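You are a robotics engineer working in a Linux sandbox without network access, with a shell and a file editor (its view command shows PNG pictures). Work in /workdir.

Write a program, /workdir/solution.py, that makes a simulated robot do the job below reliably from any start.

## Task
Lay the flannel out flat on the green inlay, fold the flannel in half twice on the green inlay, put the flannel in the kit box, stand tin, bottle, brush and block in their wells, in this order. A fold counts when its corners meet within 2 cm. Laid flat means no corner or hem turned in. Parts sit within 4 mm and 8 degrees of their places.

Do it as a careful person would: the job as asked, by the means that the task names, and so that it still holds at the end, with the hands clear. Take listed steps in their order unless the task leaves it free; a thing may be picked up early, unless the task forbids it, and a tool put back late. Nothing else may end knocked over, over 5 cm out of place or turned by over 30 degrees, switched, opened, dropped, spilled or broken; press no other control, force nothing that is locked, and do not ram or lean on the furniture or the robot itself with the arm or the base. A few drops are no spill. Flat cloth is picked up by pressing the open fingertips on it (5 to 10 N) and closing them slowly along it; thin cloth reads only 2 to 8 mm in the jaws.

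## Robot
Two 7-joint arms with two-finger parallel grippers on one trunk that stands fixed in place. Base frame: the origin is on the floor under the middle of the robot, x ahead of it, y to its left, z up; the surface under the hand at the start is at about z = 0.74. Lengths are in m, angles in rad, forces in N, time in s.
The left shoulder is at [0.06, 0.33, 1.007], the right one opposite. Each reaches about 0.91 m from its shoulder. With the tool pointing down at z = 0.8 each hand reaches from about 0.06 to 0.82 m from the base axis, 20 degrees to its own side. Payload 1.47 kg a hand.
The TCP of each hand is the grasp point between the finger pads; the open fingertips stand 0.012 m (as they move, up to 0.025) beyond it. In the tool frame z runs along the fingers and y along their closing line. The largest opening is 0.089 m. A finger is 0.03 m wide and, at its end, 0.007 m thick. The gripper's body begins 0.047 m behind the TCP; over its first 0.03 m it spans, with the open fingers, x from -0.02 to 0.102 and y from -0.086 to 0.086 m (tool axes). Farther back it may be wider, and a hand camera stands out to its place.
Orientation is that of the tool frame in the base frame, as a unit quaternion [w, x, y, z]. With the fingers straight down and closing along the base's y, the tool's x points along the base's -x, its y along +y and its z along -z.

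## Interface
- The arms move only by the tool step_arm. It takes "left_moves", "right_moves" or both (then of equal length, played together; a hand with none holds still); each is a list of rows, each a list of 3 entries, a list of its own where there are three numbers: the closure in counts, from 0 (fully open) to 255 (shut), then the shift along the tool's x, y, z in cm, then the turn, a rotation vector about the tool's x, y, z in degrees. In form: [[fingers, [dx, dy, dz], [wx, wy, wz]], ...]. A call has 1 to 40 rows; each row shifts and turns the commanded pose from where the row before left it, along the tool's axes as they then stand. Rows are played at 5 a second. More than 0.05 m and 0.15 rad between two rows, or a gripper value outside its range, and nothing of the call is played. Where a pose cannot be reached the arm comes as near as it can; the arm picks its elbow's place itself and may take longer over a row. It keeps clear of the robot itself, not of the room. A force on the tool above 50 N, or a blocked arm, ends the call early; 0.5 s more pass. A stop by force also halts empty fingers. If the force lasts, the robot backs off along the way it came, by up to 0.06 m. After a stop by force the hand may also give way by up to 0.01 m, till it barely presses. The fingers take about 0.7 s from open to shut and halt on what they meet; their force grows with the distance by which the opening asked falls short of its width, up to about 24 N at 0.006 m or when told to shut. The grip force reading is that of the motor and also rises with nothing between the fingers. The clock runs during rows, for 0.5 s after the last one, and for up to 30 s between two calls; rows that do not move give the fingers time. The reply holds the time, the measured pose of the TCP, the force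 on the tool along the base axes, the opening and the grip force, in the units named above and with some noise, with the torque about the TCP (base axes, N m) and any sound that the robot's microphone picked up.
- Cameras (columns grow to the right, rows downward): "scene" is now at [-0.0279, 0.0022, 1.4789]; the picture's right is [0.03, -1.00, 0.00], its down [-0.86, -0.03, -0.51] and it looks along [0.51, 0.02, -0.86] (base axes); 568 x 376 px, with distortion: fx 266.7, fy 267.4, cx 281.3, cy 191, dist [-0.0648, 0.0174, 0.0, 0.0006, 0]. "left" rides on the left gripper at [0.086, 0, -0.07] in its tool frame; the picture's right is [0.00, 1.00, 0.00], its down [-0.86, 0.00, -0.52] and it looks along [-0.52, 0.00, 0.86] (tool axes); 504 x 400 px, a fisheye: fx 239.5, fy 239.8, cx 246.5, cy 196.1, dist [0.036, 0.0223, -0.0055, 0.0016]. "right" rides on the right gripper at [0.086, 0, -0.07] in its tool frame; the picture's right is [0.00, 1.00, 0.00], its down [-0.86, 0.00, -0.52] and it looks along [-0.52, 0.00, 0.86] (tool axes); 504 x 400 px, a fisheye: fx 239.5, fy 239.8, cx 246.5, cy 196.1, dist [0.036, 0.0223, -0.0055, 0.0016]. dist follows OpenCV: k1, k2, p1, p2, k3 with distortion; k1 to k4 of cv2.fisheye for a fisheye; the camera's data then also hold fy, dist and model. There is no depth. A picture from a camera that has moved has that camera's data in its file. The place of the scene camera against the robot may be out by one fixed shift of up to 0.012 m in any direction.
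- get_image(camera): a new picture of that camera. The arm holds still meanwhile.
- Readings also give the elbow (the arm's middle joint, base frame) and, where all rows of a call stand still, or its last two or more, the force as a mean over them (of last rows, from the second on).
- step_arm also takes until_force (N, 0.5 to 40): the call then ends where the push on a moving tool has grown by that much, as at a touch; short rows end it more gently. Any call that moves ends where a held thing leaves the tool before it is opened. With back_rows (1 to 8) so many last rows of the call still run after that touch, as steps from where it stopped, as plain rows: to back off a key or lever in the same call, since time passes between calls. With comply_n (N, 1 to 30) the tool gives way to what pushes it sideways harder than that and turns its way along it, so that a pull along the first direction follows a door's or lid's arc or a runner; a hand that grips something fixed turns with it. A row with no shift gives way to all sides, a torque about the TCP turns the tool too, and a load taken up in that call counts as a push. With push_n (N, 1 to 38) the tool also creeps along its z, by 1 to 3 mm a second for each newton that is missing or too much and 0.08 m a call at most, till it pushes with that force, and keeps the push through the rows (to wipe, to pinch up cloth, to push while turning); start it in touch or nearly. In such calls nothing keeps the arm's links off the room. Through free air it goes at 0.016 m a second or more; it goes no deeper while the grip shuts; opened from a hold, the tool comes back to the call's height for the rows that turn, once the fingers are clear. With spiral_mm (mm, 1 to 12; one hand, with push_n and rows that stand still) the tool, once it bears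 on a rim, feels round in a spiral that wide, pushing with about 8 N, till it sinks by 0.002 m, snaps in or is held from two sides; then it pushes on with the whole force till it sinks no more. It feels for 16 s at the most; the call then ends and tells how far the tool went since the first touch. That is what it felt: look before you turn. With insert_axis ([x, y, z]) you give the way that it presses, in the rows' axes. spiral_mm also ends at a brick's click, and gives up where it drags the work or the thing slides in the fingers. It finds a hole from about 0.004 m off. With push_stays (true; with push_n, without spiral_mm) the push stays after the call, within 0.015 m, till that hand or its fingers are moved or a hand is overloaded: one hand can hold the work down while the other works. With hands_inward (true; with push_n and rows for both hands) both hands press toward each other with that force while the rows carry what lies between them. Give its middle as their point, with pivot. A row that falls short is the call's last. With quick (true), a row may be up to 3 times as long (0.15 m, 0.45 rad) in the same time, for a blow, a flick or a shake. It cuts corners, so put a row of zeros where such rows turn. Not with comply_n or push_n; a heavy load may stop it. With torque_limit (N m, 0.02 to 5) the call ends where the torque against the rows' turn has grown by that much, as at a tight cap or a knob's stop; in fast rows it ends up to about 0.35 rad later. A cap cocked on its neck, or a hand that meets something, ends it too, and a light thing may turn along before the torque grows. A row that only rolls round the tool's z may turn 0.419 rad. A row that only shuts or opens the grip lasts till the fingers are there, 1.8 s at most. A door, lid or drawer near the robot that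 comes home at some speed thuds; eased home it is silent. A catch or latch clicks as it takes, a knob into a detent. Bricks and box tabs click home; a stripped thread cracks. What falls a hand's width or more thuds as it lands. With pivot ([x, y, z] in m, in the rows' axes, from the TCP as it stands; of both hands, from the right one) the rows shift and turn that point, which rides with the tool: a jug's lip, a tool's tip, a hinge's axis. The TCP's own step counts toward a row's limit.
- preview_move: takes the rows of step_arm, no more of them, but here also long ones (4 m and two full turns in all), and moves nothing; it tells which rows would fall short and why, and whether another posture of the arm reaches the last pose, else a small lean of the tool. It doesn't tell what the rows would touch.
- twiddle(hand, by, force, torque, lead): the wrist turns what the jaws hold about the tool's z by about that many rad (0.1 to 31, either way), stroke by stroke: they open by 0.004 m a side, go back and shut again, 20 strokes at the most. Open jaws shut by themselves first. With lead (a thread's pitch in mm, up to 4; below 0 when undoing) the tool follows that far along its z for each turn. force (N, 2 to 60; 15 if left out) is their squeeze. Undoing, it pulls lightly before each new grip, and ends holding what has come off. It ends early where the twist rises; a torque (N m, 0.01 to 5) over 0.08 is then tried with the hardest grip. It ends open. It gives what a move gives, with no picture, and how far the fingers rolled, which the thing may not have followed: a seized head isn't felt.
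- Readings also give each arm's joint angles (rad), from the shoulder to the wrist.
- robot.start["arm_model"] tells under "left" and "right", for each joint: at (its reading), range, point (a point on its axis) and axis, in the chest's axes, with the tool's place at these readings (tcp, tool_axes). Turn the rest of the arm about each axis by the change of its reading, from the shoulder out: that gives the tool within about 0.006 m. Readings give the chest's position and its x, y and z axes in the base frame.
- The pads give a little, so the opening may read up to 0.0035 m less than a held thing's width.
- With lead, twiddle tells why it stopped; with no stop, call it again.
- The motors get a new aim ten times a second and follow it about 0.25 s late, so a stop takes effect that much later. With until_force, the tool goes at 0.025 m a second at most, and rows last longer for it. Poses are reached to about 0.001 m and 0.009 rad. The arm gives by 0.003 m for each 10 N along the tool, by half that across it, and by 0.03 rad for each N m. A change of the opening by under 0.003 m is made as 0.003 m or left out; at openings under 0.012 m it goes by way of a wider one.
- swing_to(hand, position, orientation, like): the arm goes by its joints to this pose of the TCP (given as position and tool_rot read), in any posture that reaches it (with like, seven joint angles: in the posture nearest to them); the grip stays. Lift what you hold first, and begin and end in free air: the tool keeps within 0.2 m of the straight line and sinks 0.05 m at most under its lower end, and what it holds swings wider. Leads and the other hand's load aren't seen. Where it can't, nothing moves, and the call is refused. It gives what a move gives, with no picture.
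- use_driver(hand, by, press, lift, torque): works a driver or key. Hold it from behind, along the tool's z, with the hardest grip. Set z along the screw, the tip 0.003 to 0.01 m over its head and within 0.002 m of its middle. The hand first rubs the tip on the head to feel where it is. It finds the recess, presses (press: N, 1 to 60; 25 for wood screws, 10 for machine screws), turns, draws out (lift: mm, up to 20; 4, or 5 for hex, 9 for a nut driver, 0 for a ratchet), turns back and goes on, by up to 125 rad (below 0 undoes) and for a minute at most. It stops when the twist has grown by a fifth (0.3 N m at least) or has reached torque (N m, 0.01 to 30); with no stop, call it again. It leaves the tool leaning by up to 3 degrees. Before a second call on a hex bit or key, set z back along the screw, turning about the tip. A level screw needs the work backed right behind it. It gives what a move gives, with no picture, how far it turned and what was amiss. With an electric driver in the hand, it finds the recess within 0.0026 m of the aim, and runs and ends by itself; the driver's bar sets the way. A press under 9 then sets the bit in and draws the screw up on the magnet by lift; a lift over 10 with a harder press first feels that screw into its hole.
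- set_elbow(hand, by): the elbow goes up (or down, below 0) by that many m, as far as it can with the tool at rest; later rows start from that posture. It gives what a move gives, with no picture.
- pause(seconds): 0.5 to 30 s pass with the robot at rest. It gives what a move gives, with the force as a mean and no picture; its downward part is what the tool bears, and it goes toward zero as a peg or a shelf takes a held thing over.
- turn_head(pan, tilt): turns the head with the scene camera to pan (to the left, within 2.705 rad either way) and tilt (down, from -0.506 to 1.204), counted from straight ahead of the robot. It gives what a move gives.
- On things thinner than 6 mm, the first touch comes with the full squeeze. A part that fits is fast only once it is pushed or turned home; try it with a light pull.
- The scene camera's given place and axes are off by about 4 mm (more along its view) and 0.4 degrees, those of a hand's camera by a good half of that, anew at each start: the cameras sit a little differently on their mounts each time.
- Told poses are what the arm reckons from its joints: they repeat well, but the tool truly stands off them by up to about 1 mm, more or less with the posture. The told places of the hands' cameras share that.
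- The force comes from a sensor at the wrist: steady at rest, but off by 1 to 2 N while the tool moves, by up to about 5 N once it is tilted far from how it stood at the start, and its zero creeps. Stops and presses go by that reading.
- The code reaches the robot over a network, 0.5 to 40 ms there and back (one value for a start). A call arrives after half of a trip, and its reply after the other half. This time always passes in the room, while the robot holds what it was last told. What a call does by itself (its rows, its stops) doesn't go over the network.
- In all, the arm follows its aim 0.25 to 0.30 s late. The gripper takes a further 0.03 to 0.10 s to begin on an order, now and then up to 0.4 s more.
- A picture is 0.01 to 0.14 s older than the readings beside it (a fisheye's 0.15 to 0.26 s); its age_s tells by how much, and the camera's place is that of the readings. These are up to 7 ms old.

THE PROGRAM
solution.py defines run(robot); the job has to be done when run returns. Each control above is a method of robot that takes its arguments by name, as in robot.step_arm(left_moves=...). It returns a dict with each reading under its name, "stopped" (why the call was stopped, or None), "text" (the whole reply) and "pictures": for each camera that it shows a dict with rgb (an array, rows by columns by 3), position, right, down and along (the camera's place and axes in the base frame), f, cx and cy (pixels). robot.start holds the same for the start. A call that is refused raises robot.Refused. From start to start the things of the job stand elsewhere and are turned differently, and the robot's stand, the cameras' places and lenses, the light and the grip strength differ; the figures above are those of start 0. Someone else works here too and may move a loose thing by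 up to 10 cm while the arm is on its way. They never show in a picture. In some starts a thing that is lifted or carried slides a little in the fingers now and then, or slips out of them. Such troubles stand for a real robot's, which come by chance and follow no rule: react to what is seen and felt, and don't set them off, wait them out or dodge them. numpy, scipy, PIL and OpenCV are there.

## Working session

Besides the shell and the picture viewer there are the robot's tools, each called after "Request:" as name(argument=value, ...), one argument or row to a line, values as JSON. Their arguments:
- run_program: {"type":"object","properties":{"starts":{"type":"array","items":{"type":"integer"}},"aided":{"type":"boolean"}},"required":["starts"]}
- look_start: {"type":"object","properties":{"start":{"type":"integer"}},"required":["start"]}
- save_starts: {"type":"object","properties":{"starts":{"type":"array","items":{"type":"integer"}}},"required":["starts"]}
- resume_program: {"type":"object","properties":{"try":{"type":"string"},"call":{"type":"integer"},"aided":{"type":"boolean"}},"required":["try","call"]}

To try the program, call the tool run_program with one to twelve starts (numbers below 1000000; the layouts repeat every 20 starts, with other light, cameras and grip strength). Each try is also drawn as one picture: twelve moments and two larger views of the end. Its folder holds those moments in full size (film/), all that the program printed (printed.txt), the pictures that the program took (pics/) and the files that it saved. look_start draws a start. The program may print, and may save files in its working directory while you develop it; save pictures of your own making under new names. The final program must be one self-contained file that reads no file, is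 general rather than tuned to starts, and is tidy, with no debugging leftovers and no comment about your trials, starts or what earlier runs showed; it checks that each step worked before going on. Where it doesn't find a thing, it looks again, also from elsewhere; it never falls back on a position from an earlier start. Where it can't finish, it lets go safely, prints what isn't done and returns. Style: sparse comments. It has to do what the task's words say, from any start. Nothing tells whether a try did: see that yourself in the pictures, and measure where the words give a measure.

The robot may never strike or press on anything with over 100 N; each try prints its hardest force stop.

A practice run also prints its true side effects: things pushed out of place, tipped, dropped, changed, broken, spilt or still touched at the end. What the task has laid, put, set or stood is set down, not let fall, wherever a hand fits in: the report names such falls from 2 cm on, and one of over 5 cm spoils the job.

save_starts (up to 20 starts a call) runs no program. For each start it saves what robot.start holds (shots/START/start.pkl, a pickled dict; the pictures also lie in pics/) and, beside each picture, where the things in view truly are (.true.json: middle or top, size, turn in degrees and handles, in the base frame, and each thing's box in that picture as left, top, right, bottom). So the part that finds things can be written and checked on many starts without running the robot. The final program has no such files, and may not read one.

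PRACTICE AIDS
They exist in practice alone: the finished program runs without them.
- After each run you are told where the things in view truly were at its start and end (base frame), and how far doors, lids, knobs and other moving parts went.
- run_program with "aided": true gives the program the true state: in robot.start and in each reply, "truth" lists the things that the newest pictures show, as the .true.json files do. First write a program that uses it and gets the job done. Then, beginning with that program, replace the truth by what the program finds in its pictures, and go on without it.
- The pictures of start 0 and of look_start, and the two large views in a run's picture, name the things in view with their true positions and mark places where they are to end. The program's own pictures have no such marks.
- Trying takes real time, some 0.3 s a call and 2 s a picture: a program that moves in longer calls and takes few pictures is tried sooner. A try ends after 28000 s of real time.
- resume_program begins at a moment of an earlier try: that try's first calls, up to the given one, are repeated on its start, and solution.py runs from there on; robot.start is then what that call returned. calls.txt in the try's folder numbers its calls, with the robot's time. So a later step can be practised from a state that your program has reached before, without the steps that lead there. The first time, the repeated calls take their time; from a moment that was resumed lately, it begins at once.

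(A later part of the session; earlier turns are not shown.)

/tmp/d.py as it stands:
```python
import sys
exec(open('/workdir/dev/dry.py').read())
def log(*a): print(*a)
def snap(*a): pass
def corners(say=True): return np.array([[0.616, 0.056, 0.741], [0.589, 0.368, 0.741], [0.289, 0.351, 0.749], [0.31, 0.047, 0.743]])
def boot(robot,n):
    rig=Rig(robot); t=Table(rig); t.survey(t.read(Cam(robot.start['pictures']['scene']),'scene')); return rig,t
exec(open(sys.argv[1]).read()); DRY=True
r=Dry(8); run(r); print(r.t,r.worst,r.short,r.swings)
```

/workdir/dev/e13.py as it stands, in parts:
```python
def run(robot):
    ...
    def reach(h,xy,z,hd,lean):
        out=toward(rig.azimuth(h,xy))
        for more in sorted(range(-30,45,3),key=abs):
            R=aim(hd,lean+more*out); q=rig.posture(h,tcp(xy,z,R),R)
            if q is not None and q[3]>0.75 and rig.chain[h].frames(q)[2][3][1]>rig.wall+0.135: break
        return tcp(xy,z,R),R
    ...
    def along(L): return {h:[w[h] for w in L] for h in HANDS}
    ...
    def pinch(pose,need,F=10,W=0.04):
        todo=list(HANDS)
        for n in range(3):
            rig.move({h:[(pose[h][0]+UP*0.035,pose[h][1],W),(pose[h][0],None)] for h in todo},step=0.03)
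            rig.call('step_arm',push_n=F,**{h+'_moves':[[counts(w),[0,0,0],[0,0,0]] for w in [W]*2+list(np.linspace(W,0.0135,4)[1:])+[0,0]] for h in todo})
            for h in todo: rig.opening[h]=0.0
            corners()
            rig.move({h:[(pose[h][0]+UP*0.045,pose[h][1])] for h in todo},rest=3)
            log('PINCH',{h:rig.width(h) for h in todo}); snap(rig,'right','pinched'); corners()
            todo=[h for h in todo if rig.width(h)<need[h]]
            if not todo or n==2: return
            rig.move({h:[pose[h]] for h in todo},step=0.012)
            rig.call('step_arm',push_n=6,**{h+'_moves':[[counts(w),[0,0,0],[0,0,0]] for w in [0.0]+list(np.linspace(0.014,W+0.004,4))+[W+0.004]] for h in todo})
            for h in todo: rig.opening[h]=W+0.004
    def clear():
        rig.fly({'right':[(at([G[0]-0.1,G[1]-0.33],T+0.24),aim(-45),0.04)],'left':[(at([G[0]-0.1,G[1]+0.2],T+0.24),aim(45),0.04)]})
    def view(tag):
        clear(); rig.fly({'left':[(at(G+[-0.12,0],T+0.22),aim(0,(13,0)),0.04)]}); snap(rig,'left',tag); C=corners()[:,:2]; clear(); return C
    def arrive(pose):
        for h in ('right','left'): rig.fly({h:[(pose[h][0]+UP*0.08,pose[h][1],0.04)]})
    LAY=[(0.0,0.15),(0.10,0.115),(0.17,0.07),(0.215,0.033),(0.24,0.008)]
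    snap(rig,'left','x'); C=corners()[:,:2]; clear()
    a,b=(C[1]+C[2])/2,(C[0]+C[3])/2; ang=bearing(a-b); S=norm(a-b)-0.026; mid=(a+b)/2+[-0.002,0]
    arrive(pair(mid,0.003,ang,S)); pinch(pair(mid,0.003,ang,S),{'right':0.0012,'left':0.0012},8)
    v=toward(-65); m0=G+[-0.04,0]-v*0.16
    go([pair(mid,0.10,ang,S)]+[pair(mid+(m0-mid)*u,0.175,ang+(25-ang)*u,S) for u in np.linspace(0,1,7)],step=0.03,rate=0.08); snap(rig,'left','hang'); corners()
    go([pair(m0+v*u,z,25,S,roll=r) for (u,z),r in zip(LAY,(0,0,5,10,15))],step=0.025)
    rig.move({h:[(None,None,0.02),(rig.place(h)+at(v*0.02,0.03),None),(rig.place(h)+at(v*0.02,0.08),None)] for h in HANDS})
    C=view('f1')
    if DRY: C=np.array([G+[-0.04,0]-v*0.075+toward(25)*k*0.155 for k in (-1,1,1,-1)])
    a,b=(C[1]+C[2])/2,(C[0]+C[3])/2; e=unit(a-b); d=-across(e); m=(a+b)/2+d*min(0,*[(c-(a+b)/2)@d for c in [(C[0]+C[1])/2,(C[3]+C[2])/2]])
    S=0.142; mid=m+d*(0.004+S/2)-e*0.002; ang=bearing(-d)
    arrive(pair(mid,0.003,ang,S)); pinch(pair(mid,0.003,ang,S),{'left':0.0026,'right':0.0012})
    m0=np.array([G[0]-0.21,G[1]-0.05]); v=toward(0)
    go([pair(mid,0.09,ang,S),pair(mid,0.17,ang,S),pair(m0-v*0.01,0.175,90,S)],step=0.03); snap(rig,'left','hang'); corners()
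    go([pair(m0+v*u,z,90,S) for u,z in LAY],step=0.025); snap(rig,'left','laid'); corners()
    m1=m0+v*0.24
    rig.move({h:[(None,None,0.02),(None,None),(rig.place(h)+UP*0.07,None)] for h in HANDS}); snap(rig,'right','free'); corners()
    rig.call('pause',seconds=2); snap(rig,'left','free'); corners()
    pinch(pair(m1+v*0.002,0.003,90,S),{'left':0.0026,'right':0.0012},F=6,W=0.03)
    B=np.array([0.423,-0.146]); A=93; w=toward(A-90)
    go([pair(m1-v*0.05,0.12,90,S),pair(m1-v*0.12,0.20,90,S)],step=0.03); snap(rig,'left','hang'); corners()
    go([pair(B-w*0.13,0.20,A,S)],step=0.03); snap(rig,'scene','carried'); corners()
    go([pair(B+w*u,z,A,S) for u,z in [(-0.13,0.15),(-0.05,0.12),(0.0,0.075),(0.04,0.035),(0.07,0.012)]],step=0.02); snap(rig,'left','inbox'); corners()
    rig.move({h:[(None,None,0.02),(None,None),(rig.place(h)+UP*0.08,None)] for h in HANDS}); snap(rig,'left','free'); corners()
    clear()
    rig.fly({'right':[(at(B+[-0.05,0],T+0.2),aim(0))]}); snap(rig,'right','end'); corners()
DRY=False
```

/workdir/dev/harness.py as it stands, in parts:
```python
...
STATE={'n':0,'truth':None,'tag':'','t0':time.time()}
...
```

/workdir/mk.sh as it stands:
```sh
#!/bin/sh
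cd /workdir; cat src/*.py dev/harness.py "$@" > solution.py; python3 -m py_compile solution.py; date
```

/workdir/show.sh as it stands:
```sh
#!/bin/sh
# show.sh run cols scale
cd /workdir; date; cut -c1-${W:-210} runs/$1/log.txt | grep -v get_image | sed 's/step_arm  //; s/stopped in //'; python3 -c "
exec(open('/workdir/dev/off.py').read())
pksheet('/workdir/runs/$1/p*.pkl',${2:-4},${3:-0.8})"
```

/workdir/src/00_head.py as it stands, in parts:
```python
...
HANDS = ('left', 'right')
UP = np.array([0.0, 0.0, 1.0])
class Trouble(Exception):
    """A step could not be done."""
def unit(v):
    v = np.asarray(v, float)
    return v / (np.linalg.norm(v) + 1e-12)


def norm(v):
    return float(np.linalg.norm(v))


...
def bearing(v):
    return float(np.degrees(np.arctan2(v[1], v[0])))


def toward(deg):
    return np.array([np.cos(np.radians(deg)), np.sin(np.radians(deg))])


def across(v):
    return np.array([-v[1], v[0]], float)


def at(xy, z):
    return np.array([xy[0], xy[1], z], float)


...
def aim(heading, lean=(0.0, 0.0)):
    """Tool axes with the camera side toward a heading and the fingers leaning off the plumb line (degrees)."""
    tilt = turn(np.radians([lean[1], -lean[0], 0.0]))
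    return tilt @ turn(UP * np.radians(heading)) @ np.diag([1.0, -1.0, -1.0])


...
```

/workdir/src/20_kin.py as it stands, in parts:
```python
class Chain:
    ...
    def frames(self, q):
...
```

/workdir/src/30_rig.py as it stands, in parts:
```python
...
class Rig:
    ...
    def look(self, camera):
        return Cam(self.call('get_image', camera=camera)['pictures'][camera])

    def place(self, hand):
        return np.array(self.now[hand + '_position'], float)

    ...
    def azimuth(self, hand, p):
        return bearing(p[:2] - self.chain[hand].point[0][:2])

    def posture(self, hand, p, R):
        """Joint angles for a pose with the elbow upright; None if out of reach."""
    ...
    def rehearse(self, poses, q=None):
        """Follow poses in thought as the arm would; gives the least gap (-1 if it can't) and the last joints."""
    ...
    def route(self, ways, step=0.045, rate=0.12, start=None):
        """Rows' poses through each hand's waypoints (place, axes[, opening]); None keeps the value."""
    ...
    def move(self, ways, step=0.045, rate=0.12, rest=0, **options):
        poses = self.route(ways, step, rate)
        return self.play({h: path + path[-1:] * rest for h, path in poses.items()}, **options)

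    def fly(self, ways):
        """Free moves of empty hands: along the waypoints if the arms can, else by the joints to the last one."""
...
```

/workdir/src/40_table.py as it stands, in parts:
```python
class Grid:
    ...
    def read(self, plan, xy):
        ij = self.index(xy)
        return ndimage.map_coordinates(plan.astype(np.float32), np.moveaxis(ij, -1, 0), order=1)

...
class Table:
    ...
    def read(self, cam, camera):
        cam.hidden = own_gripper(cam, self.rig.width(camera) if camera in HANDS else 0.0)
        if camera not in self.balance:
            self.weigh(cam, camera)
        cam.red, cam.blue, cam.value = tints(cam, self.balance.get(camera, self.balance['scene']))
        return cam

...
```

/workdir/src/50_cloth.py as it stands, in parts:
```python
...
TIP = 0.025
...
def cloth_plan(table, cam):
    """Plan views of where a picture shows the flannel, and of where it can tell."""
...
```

View /tmp/a.png

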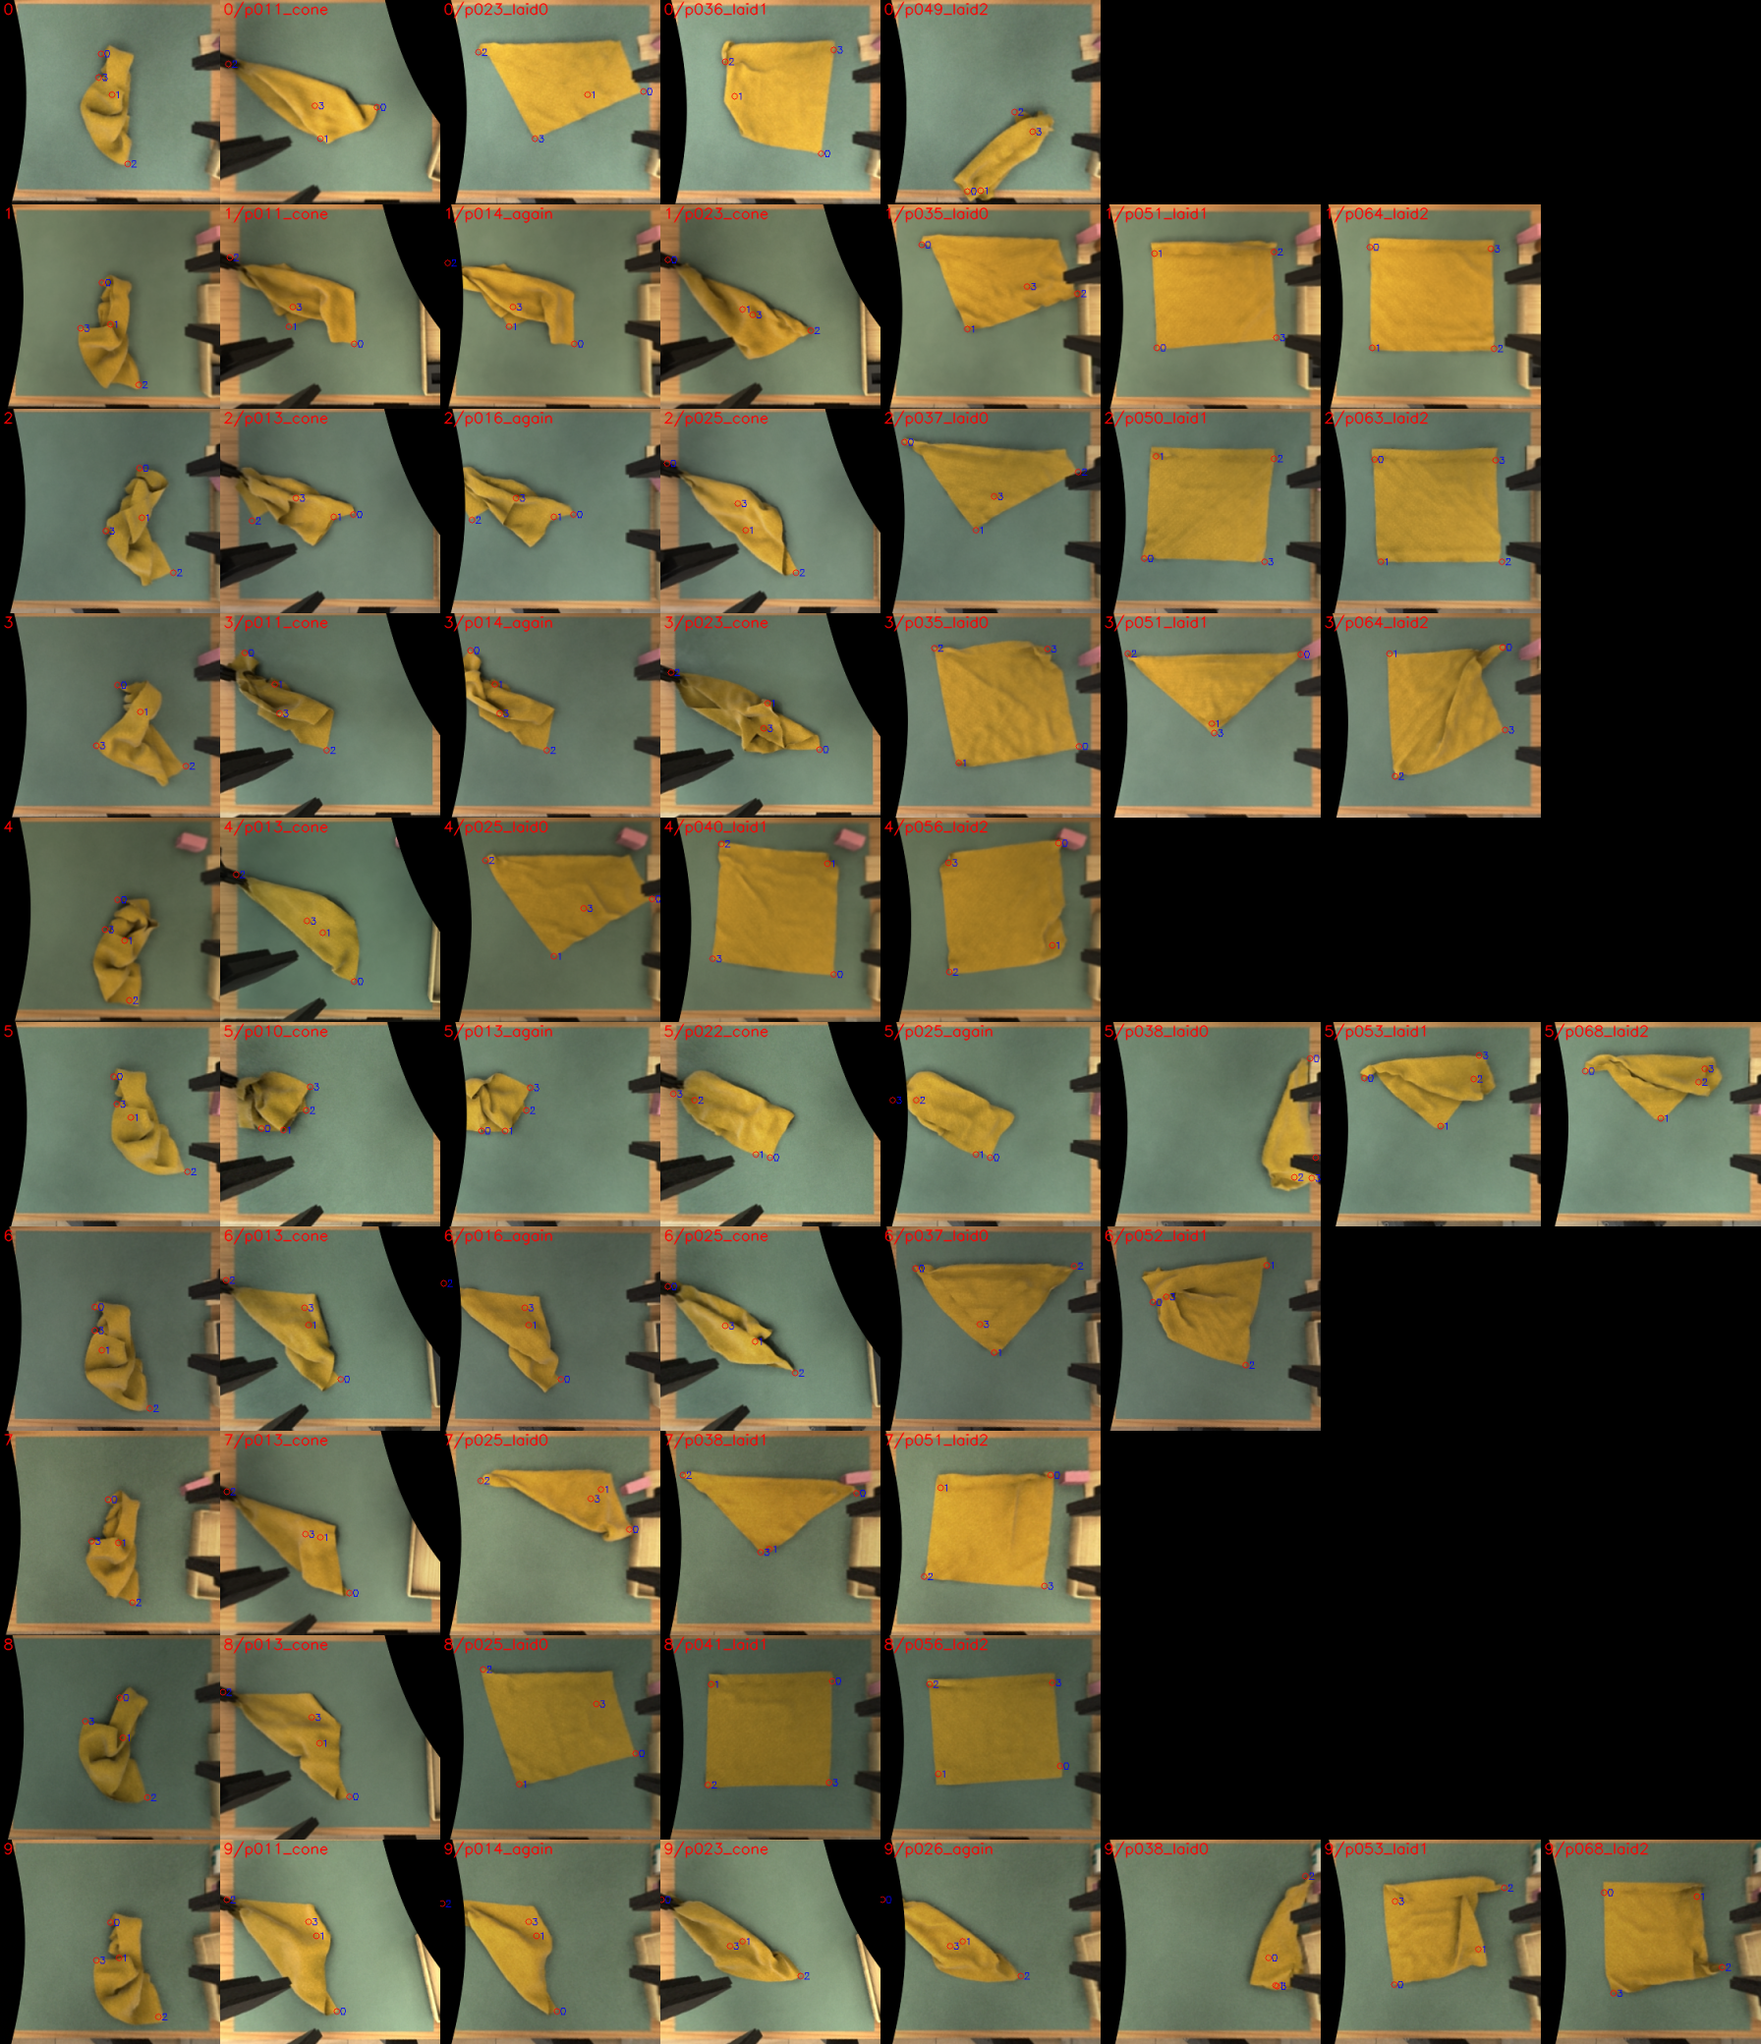

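```bash
cd /workdir; python3 - <<'E'
s=open('dev/e13.py').read()
s=s.replace("""    snap(rig,'left','x'); C=corners()[:,:2]; clear()
""","""    snap(rig,'left','x'); C=corners()[:,:2]; clear()
    for n in range(2):
        d0,d1=norm(C[0]-C[2]),norm(C[1]-C[3]); log('DIAG',d0,d1)
        if abs(d0-d1)<0.004: break
        a,b=(C[1],C[3]) if d1<d0 else (C[2],C[0]); e=unit(a-b); pull=abs(d0-d1)/4+0.004
        def spot(s,z): return {h:reach(h,p+sg[h]*e*(s-0.03),z,bearing(e)-90*np.sign(bearing(e)-90+1e-6)*-1,np.zeros(2)) for h,p in zip(HANDS,(a,b))}
        for h in ('right','left'): rig.fly({h:[spot(0,0.08)[h]+(0.02,)]})
        rig.move(along([spot(0,0.003)]),step=0.03)
        rig.move(along([spot(0,0.003)]*2+[spot(pull,0.003)]*3),step=0.003,push_n=6); corners()
        rig.move({h:[(rig.place(h)+UP*0.08,None)] for h in HANDS},step=0.02); C=view('sq')
    log('DIAG',norm(C[0]-C[2]),norm(C[1]-C[3]))
""")
s=s.replace("snap(rig,'right','pinched')","snap(rig,'left','pinched')")
s=s.replace("""    m1=m0+v*0.24
""","""    m1=m0+v*0.24
    if not DRY and np.ptp(corners(False)[:,:2],axis=0).max()>0.05: return
""")
open('dev/e14.py','w').write(s)
E
python3 /tmp/d.py dev/e14.py | grep -v '^  gap'; ./mk.sh dev/e14.py
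```

```text
DIAG 0.44040208900503636 0.42530224546785544
DIAG 0.44040208900503636 0.42530224546785544
DIAG 0.44040208900503636 0.42530224546785544
PINCH {'left': 0.0036, 'right': 0.0036}
PINCH {'left': 0.0036, 'right': 0.0036}
PINCH {'left': 0.0036, 'right': 0.0036}
89.30000000000055 0.01643348200251528 0 2
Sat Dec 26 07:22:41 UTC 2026
```

Request:
resume_program(
  try="008_start8",
  call=56,
  aided=true,
)

```text
start 8: the program ran to its end; ended at 245 s after 66 calls; force stops 0; side effects: none; picture: runs/018_start8/film.png
truly, at the start (base frame, m): flannel middle [0.505, 0.189, 0.755], its own corners [[0.61, 0.185, 0.741], [0.507, 0.177, 0.741], [0.357, 0.114, 0.741], [0.549, 0.271, 0.741]], 30% lying open; green inlay top [0.52, 0.2, 0.74], turned -90.0 degrees; kit box top [0.423, -0.146, 0.746], turned -177.0 degrees; kit box middle [0.425, -0.179, 0.755], turned -177.0 degrees; polish tin middle [0.626, -0.235, 0.763], turned 130.0 degrees; cleaner bottle middle [0.721, -0.258, 0.751], turned -88.0 degrees; round brush middle [0.633, -0.134, 0.773], turned -20.0 degrees; buffing block middle [0.63, -0.048, 0.776], turned 11.0 degrees; small goods board middle [0.644, -0.16, 0.743], turned -88.0 degrees
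truly, at the end (base frame, m): flannel middle [0.427, -0.164, 0.755], its own corners [[0.379, -0.167, 0.747], [0.39, -0.171, 0.748], [0.348, -0.111, 0.754], [0.395, -0.057, 0.749]], 27% lying open; green inlay top [0.52, 0.2, 0.74], turned -90.0 degrees; kit box top [0.423, -0.146, 0.746], turned -177.0 degrees; kit box middle [0.425, -0.179, 0.755], turned -177.0 degrees; polish tin middle [0.626, -0.235, 0.763], turned 130.0 degrees; cleaner bottle middle [0.721, -0.258, 0.751], turned -88.0 degrees; round brush middle [0.633, -0.134, 0.773], turned -20.0 degrees; buffing block middle [0.63, -0.048, 0.776], turned 11.0 degrees; small goods board middle [0.644, -0.16, 0.743], turned -88.0 degrees; purple t-shirt middle [0.513, 0.78, 0.772], its own corners (two of the hem, then the upper outer ends) [[0.434, 0.775, 0.741], [0.506, 0.784, 0.741], [0.562, 0.681, 0.741], [0.458, 0.856, 0.741]], the middle of its top edge [0.597, 0.757, 0.745], 20% lying open
```

```bash
cd /workdir; W=160 ./show.sh 018_start8 5 0.7 | grep -v '^#.*w0.0[234].*/0.[01]$' | grep -v 'SHORT\|gap'
```

```text
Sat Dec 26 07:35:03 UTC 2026
   TRUE cloth [[0.616, 0.056, 0.741], [0.589, 0.368, 0.741], [0.289, 0.351, 0.749], [0.31, 0.047, 0.743]] 0.96 0.75 {}
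DIAG 0.4404 0.4253
# 4 t=116.3 (4)   l [0.5696, 0.3448, 0.8449] F[0.1, 0.0, -0.1] w0.0208/0.2
# 6 t=119.5 (8)   l [0.5752, 0.3503, 0.7664] F[-1.3, -1.4, 6.3] w0.0212/0.6 r [0.3258, 0.0654, 0.7662] F[1.1, 1.4, 6.0] w0.0204/0.2
   TRUE cloth [[0.617, 0.058, 0.741], [0.598, 0.372, 0.741], [0.291, 0.355, 0.749], [0.303, 0.045, 0.745]] 1.0 0.749 {}
   TRUE cloth [[0.617, 0.058, 0.741], [0.596, 0.372, 0.741], [0.29, 0.355, 0.749], [0.304, 0.043, 0.744]] 0.99 0.749 {}
DIAG 0.4417 0.4399
DIAG 0.4417 0.4399
# 15 t=143.9 (46)   l [0.4435, 0.3507, 0.766] F[-0.3, 0.4, 7.7] w0.002/28.0 r [0.4587, 0.0657, 0.7658] F[-0.5, -0.7, 6.8] w0.0024/3.5
   TRUE cloth [[0.602, 0.056, 0.741], [0.583, 0.371, 0.741], [0.307, 0.358, 0.749], [0.321, 0.045, 0.744]] 0.9 0.762 {}
# 16 t=145.5 (7)   l [0.4401, 0.3511, 0.8091] F[0.2, 0.0, -0.1] w0.002/27.5 r [0.4572, 0.0617, 0.8087] F[-0.1, 0.1, 0.1] w0.002/27.9
PINCH {'left': 0.002, 'right': 0.002}
   TRUE cloth [[0.585, 0.056, 0.741], [0.566, 0.366, 0.741], [0.318, 0.353, 0.749], [0.335, 0.044, 0.744]] 0.79 0.797 {}
# 18 t=150.7 (29)   l [0.5519, 0.4099, 0.9394] F[0.0, 0.0, -0.4] w0.002/27.4 r [0.2923, 0.2895, 0.9395] F[0.4, -0.1, 0.0] w0.002/27.6
   TRUE cloth [[0.281, 0.274, 0.773], [0.564, 0.41, 0.772], [0.564, 0.42, 0.774], [0.276, 0.296, 0.774]] 0.08 0.927 {}
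# 20 t=154.4 (23)   l [0.658, 0.188, 0.7716] F[-0.6, 0.0, 0.1] w0.002/28.6 r [0.3953, 0.0653, 0.7723] F[0.2, 0.1, 0.3] w0.002/28.1
   TRUE cloth [[0.319, 0.191, 0.741], [0.603, 0.326, 0.744], [0.607, 0.324, 0.75], [0.323, 0.193, 0.745]] 0.51 0.75 {}
# 29 t=175.3 (49)   l [0.4698, 0.2454, 0.7696] F[1.7, 0.1, 8.5] w0.0084/25.4 r [0.5192, 0.1386, 0.7686] F[-1.3, -1.8, 10.7] w0.0036/6.3
   TRUE cloth [[0.336, 0.201, 0.741], [0.592, 0.321, 0.743], [0.596, 0.319, 0.75], [0.344, 0.205, 0.744]] 0.46 0.767 {}
# 30 t=176.9 (15)   l [0.4636, 0.2467, 0.8115] F[2.2, -3.1, -0.3] w0.0036/11.5 r [0.516, 0.1339, 0.809] F[-1.7, 3.0, 0.1] w0.0036/6.2
PINCH {'left': 0.0036, 'right': 0.0036}
   TRUE cloth [[0.342, 0.207, 0.741], [0.572, 0.314, 0.742], [0.574, 0.313, 0.749], [0.351, 0.213, 0.745]] 0.42 0.799 {}
# 32 t=180.1 (26)   l [0.3106, 0.2165, 0.9424] F[0.8, -3.8, -0.3] w0.0036/11.5 r [0.3115, 0.0907, 0.9427] F[0.7, 3.9, -0.4] w0.0036/6.4
   TRUE cloth [[0.302, 0.225, 0.768], [0.304, 0.223, 0.769], [0.31, 0.228, 0.775], [0.284, 0.233, 0.786]] 0.07 0.93 {}
# 34 t=184.5 (35)   l [0.5599, 0.2154, 0.7781] F[-0.2, -2.5, 3.8] w0.0032/28.0 r [0.5585, 0.091, 0.7735] F[0.0, 2.6, 1.3] w0.004/6.7
   TRUE cloth [[0.419, 0.236, 0.743], [0.423, 0.232, 0.741], [0.43, 0.238, 0.741], [0.431, 0.24, 0.747]] 0.24 0.766 {}
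   TRUE cloth [[0.419, 0.236, 0.743], [0.423, 0.232, 0.741], [0.43, 0.238, 0.741], [0.431, 0.24, 0.747]] 0.26 0.761 {}
# 38 pause  t=189.8 (3)  
   TRUE cloth [[0.419, 0.236, 0.743], [0.423, 0.232, 0.741], [0.43, 0.238, 0.741], [0.431, 0.24, 0.747]] 0.26 0.761 {}
# 41 t=198.4 (52)   l [0.5633, 0.2157, 0.7703] F[0.4, -0.4, 6.6] w0.0024/3.6 r [0.5638, 0.0939, 0.7692] F[1.0, -0.3, 6.4] w0.0044/3.4
   TRUE cloth [[0.429, 0.236, 0.743], [0.431, 0.233, 0.741], [0.438, 0.239, 0.741], [0.451, 0.239, 0.749]] 0.24 0.76 {}
# 42 t=200.0 (14)   l [0.5606, 0.2173, 0.8127] F[0.8, 0.1, 0.0] w0.0024/3.2 r [0.5603, 0.0898, 0.8119] F[0.1, 0.1, -0.2] w0.0044/3.2
PINCH {'left': 0.0024, 'right': 0.0044}
   TRUE cloth [[0.437, 0.235, 0.743], [0.439, 0.233, 0.741], [0.446, 0.238, 0.741], [0.462, 0.244, 0.746]] 0.23 0.797 {}
# 44 t=202.0 (14)   l [0.5623, 0.2165, 0.7712] F[0.7, -1.7, 1.5] w0.0024/3.4
# 46 t=205.9 (11)   l [0.561, 0.2175, 0.7689] F[1.0, 1.0, 2.7] w0.0312/0.3
# 47 t=212.8 (48)   l [0.5614, 0.2171, 0.7684] F[0.6, 1.2, 5.9] w0.0032/4.5
   TRUE cloth [[0.446, 0.23, 0.743], [0.447, 0.227, 0.741], [0.454, 0.232, 0.741], [0.466, 0.236, 0.747]] 0.23 0.796 {}
# 48 t=214.4 (11)   l [0.5615, 0.2166, 0.8124] F[1.0, 0.0, 0.1] w0.002/27.9
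PINCH {'left': 0.002}
   TRUE cloth [[0.444, 0.229, 0.743], [0.446, 0.226, 0.741], [0.453, 0.232, 0.741], [0.485, 0.243, 0.741]] 0.22 0.802 {}
# 50 t=215.8 (9)   l [0.5613, 0.2166, 0.7707] F[0.9, 0.2, 0.9] w0.002/28.5
# 51 t=218.4 (17)   l [0.5624, 0.2161, 0.7684] F[0.9, 1.0, 5.3] w0.0348/0.3
# 53 t=226.7 (48)   l [0.5629, 0.2156, 0.7687] F[1.3, 0.9, 5.6] w0.0048/3.6
   TRUE cloth [[0.455, 0.236, 0.742], [0.456, 0.233, 0.741], [0.464, 0.237, 0.741], [0.483, 0.245, 0.746]] 0.23 0.796 {}
# 54 t=228.5 (12)   l [0.5606, 0.2173, 0.8132] F[1.1, 0.2, 0.1] w0.0024/27.8
PINCH {'left': 0.0024}
   TRUE cloth [[0.449, 0.234, 0.743], [0.451, 0.23, 0.741], [0.458, 0.235, 0.741], [0.48, 0.246, 0.741]] 0.22 0.801 {}
# 56 t=230.8 (18)   l [0.4398, 0.2159, 0.9678] F[0.7, 0.3, 0.3] w0.0024/27.6 r [0.4401, 0.0902, 0.968] F[0.1, 0.0, 0.0] w0.0024/27.9
   TRUE cloth [[0.43, 0.13, 0.745], [0.45, 0.154, 0.751], [0.442, 0.192, 0.772], [0.442, 0.241, 0.844]] 0.09 0.956 {}
# 58 t=233.9 (21)   l [0.2902, -0.0901, 0.9672] F[1.0, 0.3, 0.4] w0.0024/27.8 r [0.3029, -0.2121, 0.965] F[0.1, 0.1, -0.3] w0.0024/27.9
   TRUE cloth [[0.337, -0.157, 0.758], [0.342, -0.161, 0.758], [0.315, -0.108, 0.772], [0.28, -0.065, 0.844]] 0.12 0.955 {}
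# 60 t=238.8 (39)   l [0.4901, -0.0777, 0.7806] F[0.5, 0.1, 2.4] w0.0024/27.3 r [0.496, -0.2042, 0.78] F[0.0, 0.5, 2.5] w0.0024/28.3
   TRUE cloth [[0.379, -0.167, 0.747], [0.39, -0.171, 0.748], [0.348, -0.111, 0.755], [0.395, -0.059, 0.749]] 0.26 0.784 {}
   TRUE cloth [[0.379, -0.167, 0.747], [0.39, -0.171, 0.748], [0.348, -0.111, 0.754], [0.395, -0.057, 0.749]] 0.27 0.782 {}
   TRUE cloth [[0.379, -0.167, 0.747], [0.39, -0.171, 0.748], [0.348, -0.111, 0.754], [0.395, -0.057, 0.749]] 0.27 0.782 {}
```

View /tmp/a.png

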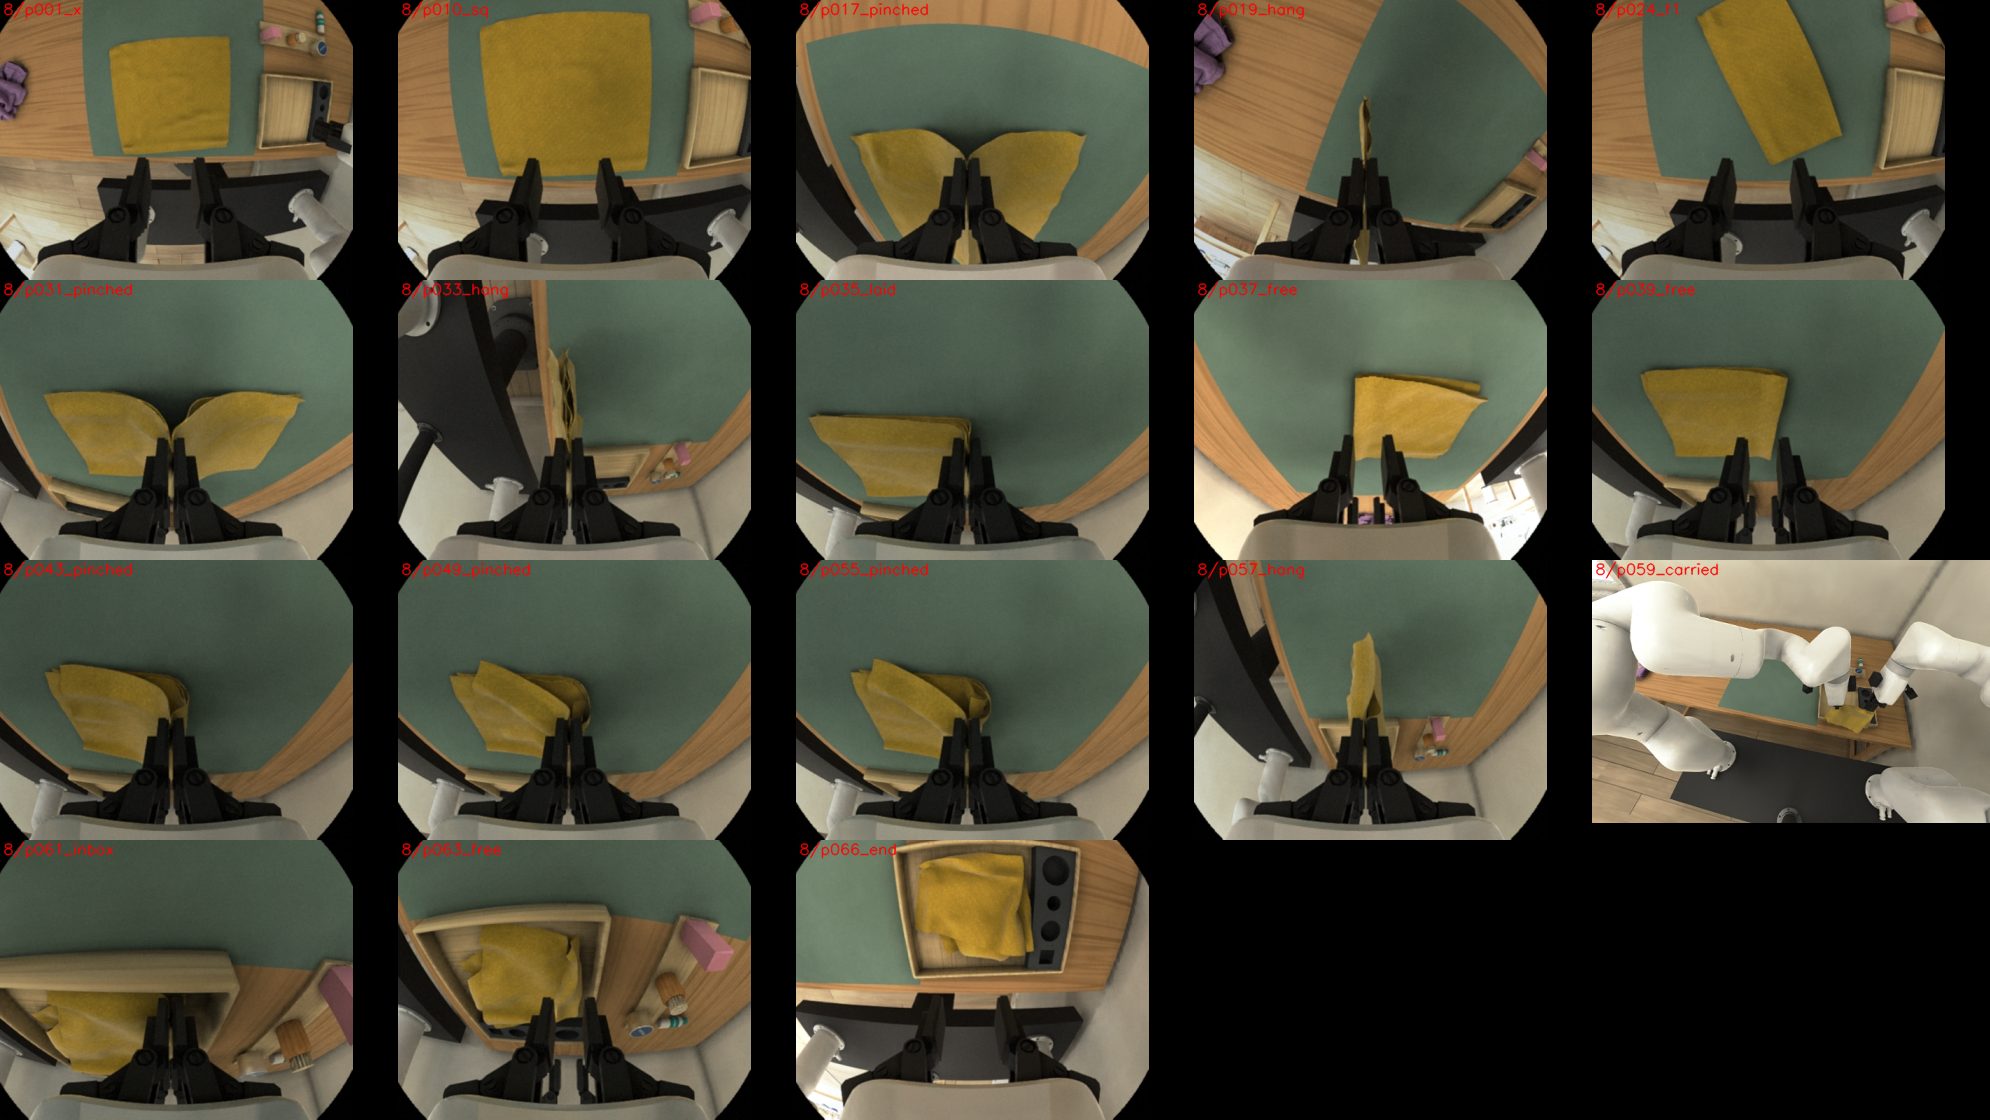

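```bash
cd /workdir
cat > dev/p1.py <<'E'
sg={'left':1,'right':-1}; DRY=False
def setup(robot,n):
    global rig,t,G,T
    rig,t=boot(robot,n); G=t.mid; T=t.z
def tcp(xy,z,R): return at(xy,T+z)-TIP*R[:,2]-0.015*R[:,0]*np.clip(-R[2,0]*12,-1,1)
def reach(h,xy,z,hd,lean):
    out=toward(rig.azimuth(h,xy))
    for more in sorted(range(-30,45,3),key=abs):
        R=aim(hd,lean+more*out); q=rig.posture(h,tcp(xy,z,R),R)
        if q is not None and q[3]>0.75 and rig.chain[h].frames(q)[2][3][1]>rig.wall+0.135: break
    return tcp(xy,z,R),R
def pair(mid,z,ang,span,lean=15,roll=0):
    e=toward(ang); narrow=span<0.2
    return {h:reach(h,mid+sg[h]*e*span/2,z,ang+(90-90*sg[h])*narrow,-sg[h]*e*lean*narrow+roll*across(e)) for h in HANDS}
def along(L): return {h:[w[h] for w in L] for h in HANDS}
def go(L,**k):
    g,q=rig.rehearse(rig.route(along(L))); log('  gap',g)
    if g<0.002 or rig.move(along(L),**k): raise Trouble('go')
def clear():
    rig.fly({'right':[(at([G[0]-0.1,G[1]-0.33],T+0.24),aim(-45),0.04)],'left':[(at([G[0]-0.1,G[1]+0.2],T+0.24),aim(45),0.04)]})
E
cat > dev/e15.py <<'E'
W=0.036; ROLL=7; FOLLOW=1.0; F=7
def run(robot):
    setup(robot,8); v=toward(0); S=0.138
    edge={}
    for h in HANDS:
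        STATE['tag']='see'; cam=t.look(h); m,known=cloth_plan(t,cam); y=0.154+sg[h]*0.062
        pts=t.grid.xy[m&(abs(t.grid.xy[...,1]-y)<0.008)]; x=pts[:,0].max(); c=cam.pos; edge[h]=np.array([c[0]+(x-c[0])*(1-0.01/(c[2]-T)),0.154+sg[h]*S/2]); log(h,x,edge[h])
    corners(); mid=(edge['left']+edge['right'])/2+v*(0.005-W/2); ang=bearing(edge['left']-edge['right']); v=toward(ang-90)
    go([{h:p+(W,) for h,p in pair(mid,0.04,ang,S,roll=ROLL).items()},pair(mid,0.006,ang,S,roll=ROLL)],step=0.02)
    ws=[W,W]+list(np.linspace(W,0.0135,5)[1:])+[0,0,0]
    go2=[{h:p+(w,) for h,p in pair(mid-v*FOLLOW*(W-max(w,0.008))/2,0.006,ang,S,roll=ROLL).items()} for w in ws]
    rig.move(along(go2),push_n=F); snap(rig,'left','shut'); corners()
    m1=mid-v*FOLLOW*(W-0.008)/2; S-=0.004
    go([pair(m1-v*0.01,0.045,ang,S)],rest=2); snap(rig,'left','pinched'); snap(rig,'right','pinched'); corners()
    go([pair(m1-v*0.05,0.12,90,S),pair(m1-v*0.12,0.19,90,S)],step=0.03); snap(rig,'left','hang'); C=corners()
    if np.ptp(C,axis=0).max()>0.06: return
    B=np.array([0.423,-0.146]); A=93; w=toward(A-90)
    go([pair(B-w*0.13,0.19,A,S)],step=0.03); corners()
    go([pair(B+w*u,z,A,S) for u,z in [(-0.13,0.14),(-0.05,0.11),(0.0,0.07),(0.03,0.035),(0.05,0.016)]],step=0.02); snap(rig,'left','inbox'); corners()
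    rig.move({h:[(None,None,0.025),(None,None),(rig.place(h)+UP*0.08,None)] for h in HANDS}); snap(rig,'left','free'); corners()
    clear()
    rig.fly({'right':[(at(B+[-0.05,0],T+0.2),aim(0))]}); snap(rig,'right','end'); corners()
E
./mk.sh dev/p1.py dev/e15.py; sed -n '93,96p' runs/018_start8/calls.txt | cut -c1-100
```

```text
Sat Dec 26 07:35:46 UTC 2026
93 187.3 s get_image
94 189.8 s pause
95 189.9 s get_image
96 191.3 s step_arm
```

Request:
resume_program(
  try="018_start8",
  call=95,
  aided=true,
)

```text
start 8: the program ran to its end; ended at 211 s after 18 calls; force stops 0; side effects: none; picture: runs/019_start8/film.png
truly, at the start (base frame, m): flannel middle [0.505, 0.189, 0.755], its own corners [[0.61, 0.185, 0.741], [0.507, 0.177, 0.741], [0.357, 0.114, 0.741], [0.549, 0.271, 0.741]], 30% lying open; green inlay top [0.52, 0.2, 0.74], turned -90.0 degrees; kit box top [0.423, -0.146, 0.746], turned -177.0 degrees; kit box middle [0.425, -0.179, 0.755], turned -177.0 degrees; polish tin middle [0.626, -0.235, 0.763], turned 130.0 degrees; cleaner bottle middle [0.721, -0.258, 0.751], turned -88.0 degrees; round brush middle [0.633, -0.134, 0.773], turned -20.0 degrees; buffing block middle [0.63, -0.048, 0.776], turned 11.0 degrees; small goods board middle [0.644, -0.16, 0.743], turned -88.0 degrees
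truly, at the end (base frame, m): flannel middle [0.409, -0.144, 0.749], its own corners [[0.327, -0.074, 0.751], [0.329, -0.075, 0.749], [0.328, -0.074, 0.747], [0.343, -0.07, 0.754]], 26% lying open; green inlay top [0.52, 0.2, 0.74], turned -90.0 degrees; kit box top [0.423, -0.146, 0.746], turned -177.0 degrees; kit box middle [0.425, -0.179, 0.755], turned -177.0 degrees; polish tin middle [0.626, -0.235, 0.763], turned 130.0 degrees; cleaner bottle middle [0.721, -0.258, 0.751], turned -88.0 degrees; round brush middle [0.633, -0.134, 0.773], turned -20.0 degrees; buffing block middle [0.63, -0.048, 0.776], turned 11.0 degrees; small goods board middle [0.644, -0.16, 0.743], turned -88.0 degrees; purple t-shirt middle [0.513, 0.78, 0.772], its own corners (two of the hem, then the upper outer ends) [[0.434, 0.775, 0.741], [0.506, 0.784, 0.741], [0.562, 0.681, 0.741], [0.458, 0.856, 0.741]], the middle of its top edge [0.597, 0.757, 0.745], 20% lying open
```

```bash
cd /workdir; W=160 ./show.sh 019_start8 5 0.7 | grep -v '^#.*w0.0[234].*/0.[01]$' | grep -v 'SHORT\|gap'
```

```text
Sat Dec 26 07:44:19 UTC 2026
left 0.584 [0.582, 0.223]
right 0.57 [0.569, 0.085]
   TRUE cloth [[0.419, 0.236, 0.743], [0.423, 0.232, 0.741], [0.43, 0.238, 0.741], [0.431, 0.24, 0.747]] 0.26 0.761 {}
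# 4 t=194.2 (16)   l [0.5588, 0.2128, 0.7698] F[1.9, 0.0, 6.4] w0.0028/28.0 r [0.5477, 0.0972, 0.7683] F[2.6, -0.8, 5.8] w0.0044/8.0
   TRUE cloth [[0.417, 0.243, 0.742], [0.42, 0.239, 0.741], [0.428, 0.244, 0.741], [0.431, 0.247, 0.747]] 0.25 0.762 {}
# 6 t=195.6 (17)   l [0.5417, 0.215, 0.8087] F[0.8, 0.2, -0.1] w0.0028/28.5 r [0.5308, 0.0978, 0.8089] F[0.1, 0.1, -0.2] w0.004/5.9
   TRUE cloth [[0.412, 0.244, 0.742], [0.415, 0.24, 0.741], [0.422, 0.246, 0.741], [0.428, 0.248, 0.747]] 0.23 0.8 {}
# 9 t=198.0 (22)   l [0.4297, 0.2254, 0.9574] F[1.0, 0.3, 0.1] w0.0028/28.4 r [0.4293, 0.1075, 0.9577] F[0.0, 0.3, -0.1] w0.004/6.3
   TRUE cloth [[0.434, 0.241, 0.785], [0.435, 0.238, 0.784], [0.439, 0.241, 0.785], [0.402, 0.233, 0.807]] 0.06 0.948 {}
# 11 t=201.0 (31)   l [0.2907, -0.0946, 0.9576] F[1.1, -0.3, 0.3] w0.0028/27.7 r [0.3018, -0.2083, 0.9552] F[0.1, 0.0, -0.1] w0.004/6.2
   TRUE cloth [[0.276, -0.08, 0.785], [0.277, -0.081, 0.785], [0.28, -0.078, 0.785], [0.249, -0.089, 0.811]] 0.06 0.948 {}
# 12 t=205.0 (42)   l [0.4701, -0.0839, 0.7833] F[1.1, -0.2, 0.5] w0.0028/27.9 r [0.4768, -0.2014, 0.7841] F[0.0, 0.2, 0.2] w0.004/6.1
   TRUE cloth [[0.327, -0.074, 0.751], [0.329, -0.075, 0.749], [0.328, -0.074, 0.747], [0.343, -0.069, 0.754]] 0.25 0.774 {}
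   TRUE cloth [[0.327, -0.074, 0.751], [0.329, -0.075, 0.749], [0.328, -0.074, 0.747], [0.343, -0.07, 0.754]] 0.26 0.764 {}
   TRUE cloth [[0.327, -0.074, 0.751], [0.329, -0.075, 0.749], [0.328, -0.074, 0.747], [0.343, -0.07, 0.754]] 0.26 0.764 {}
```

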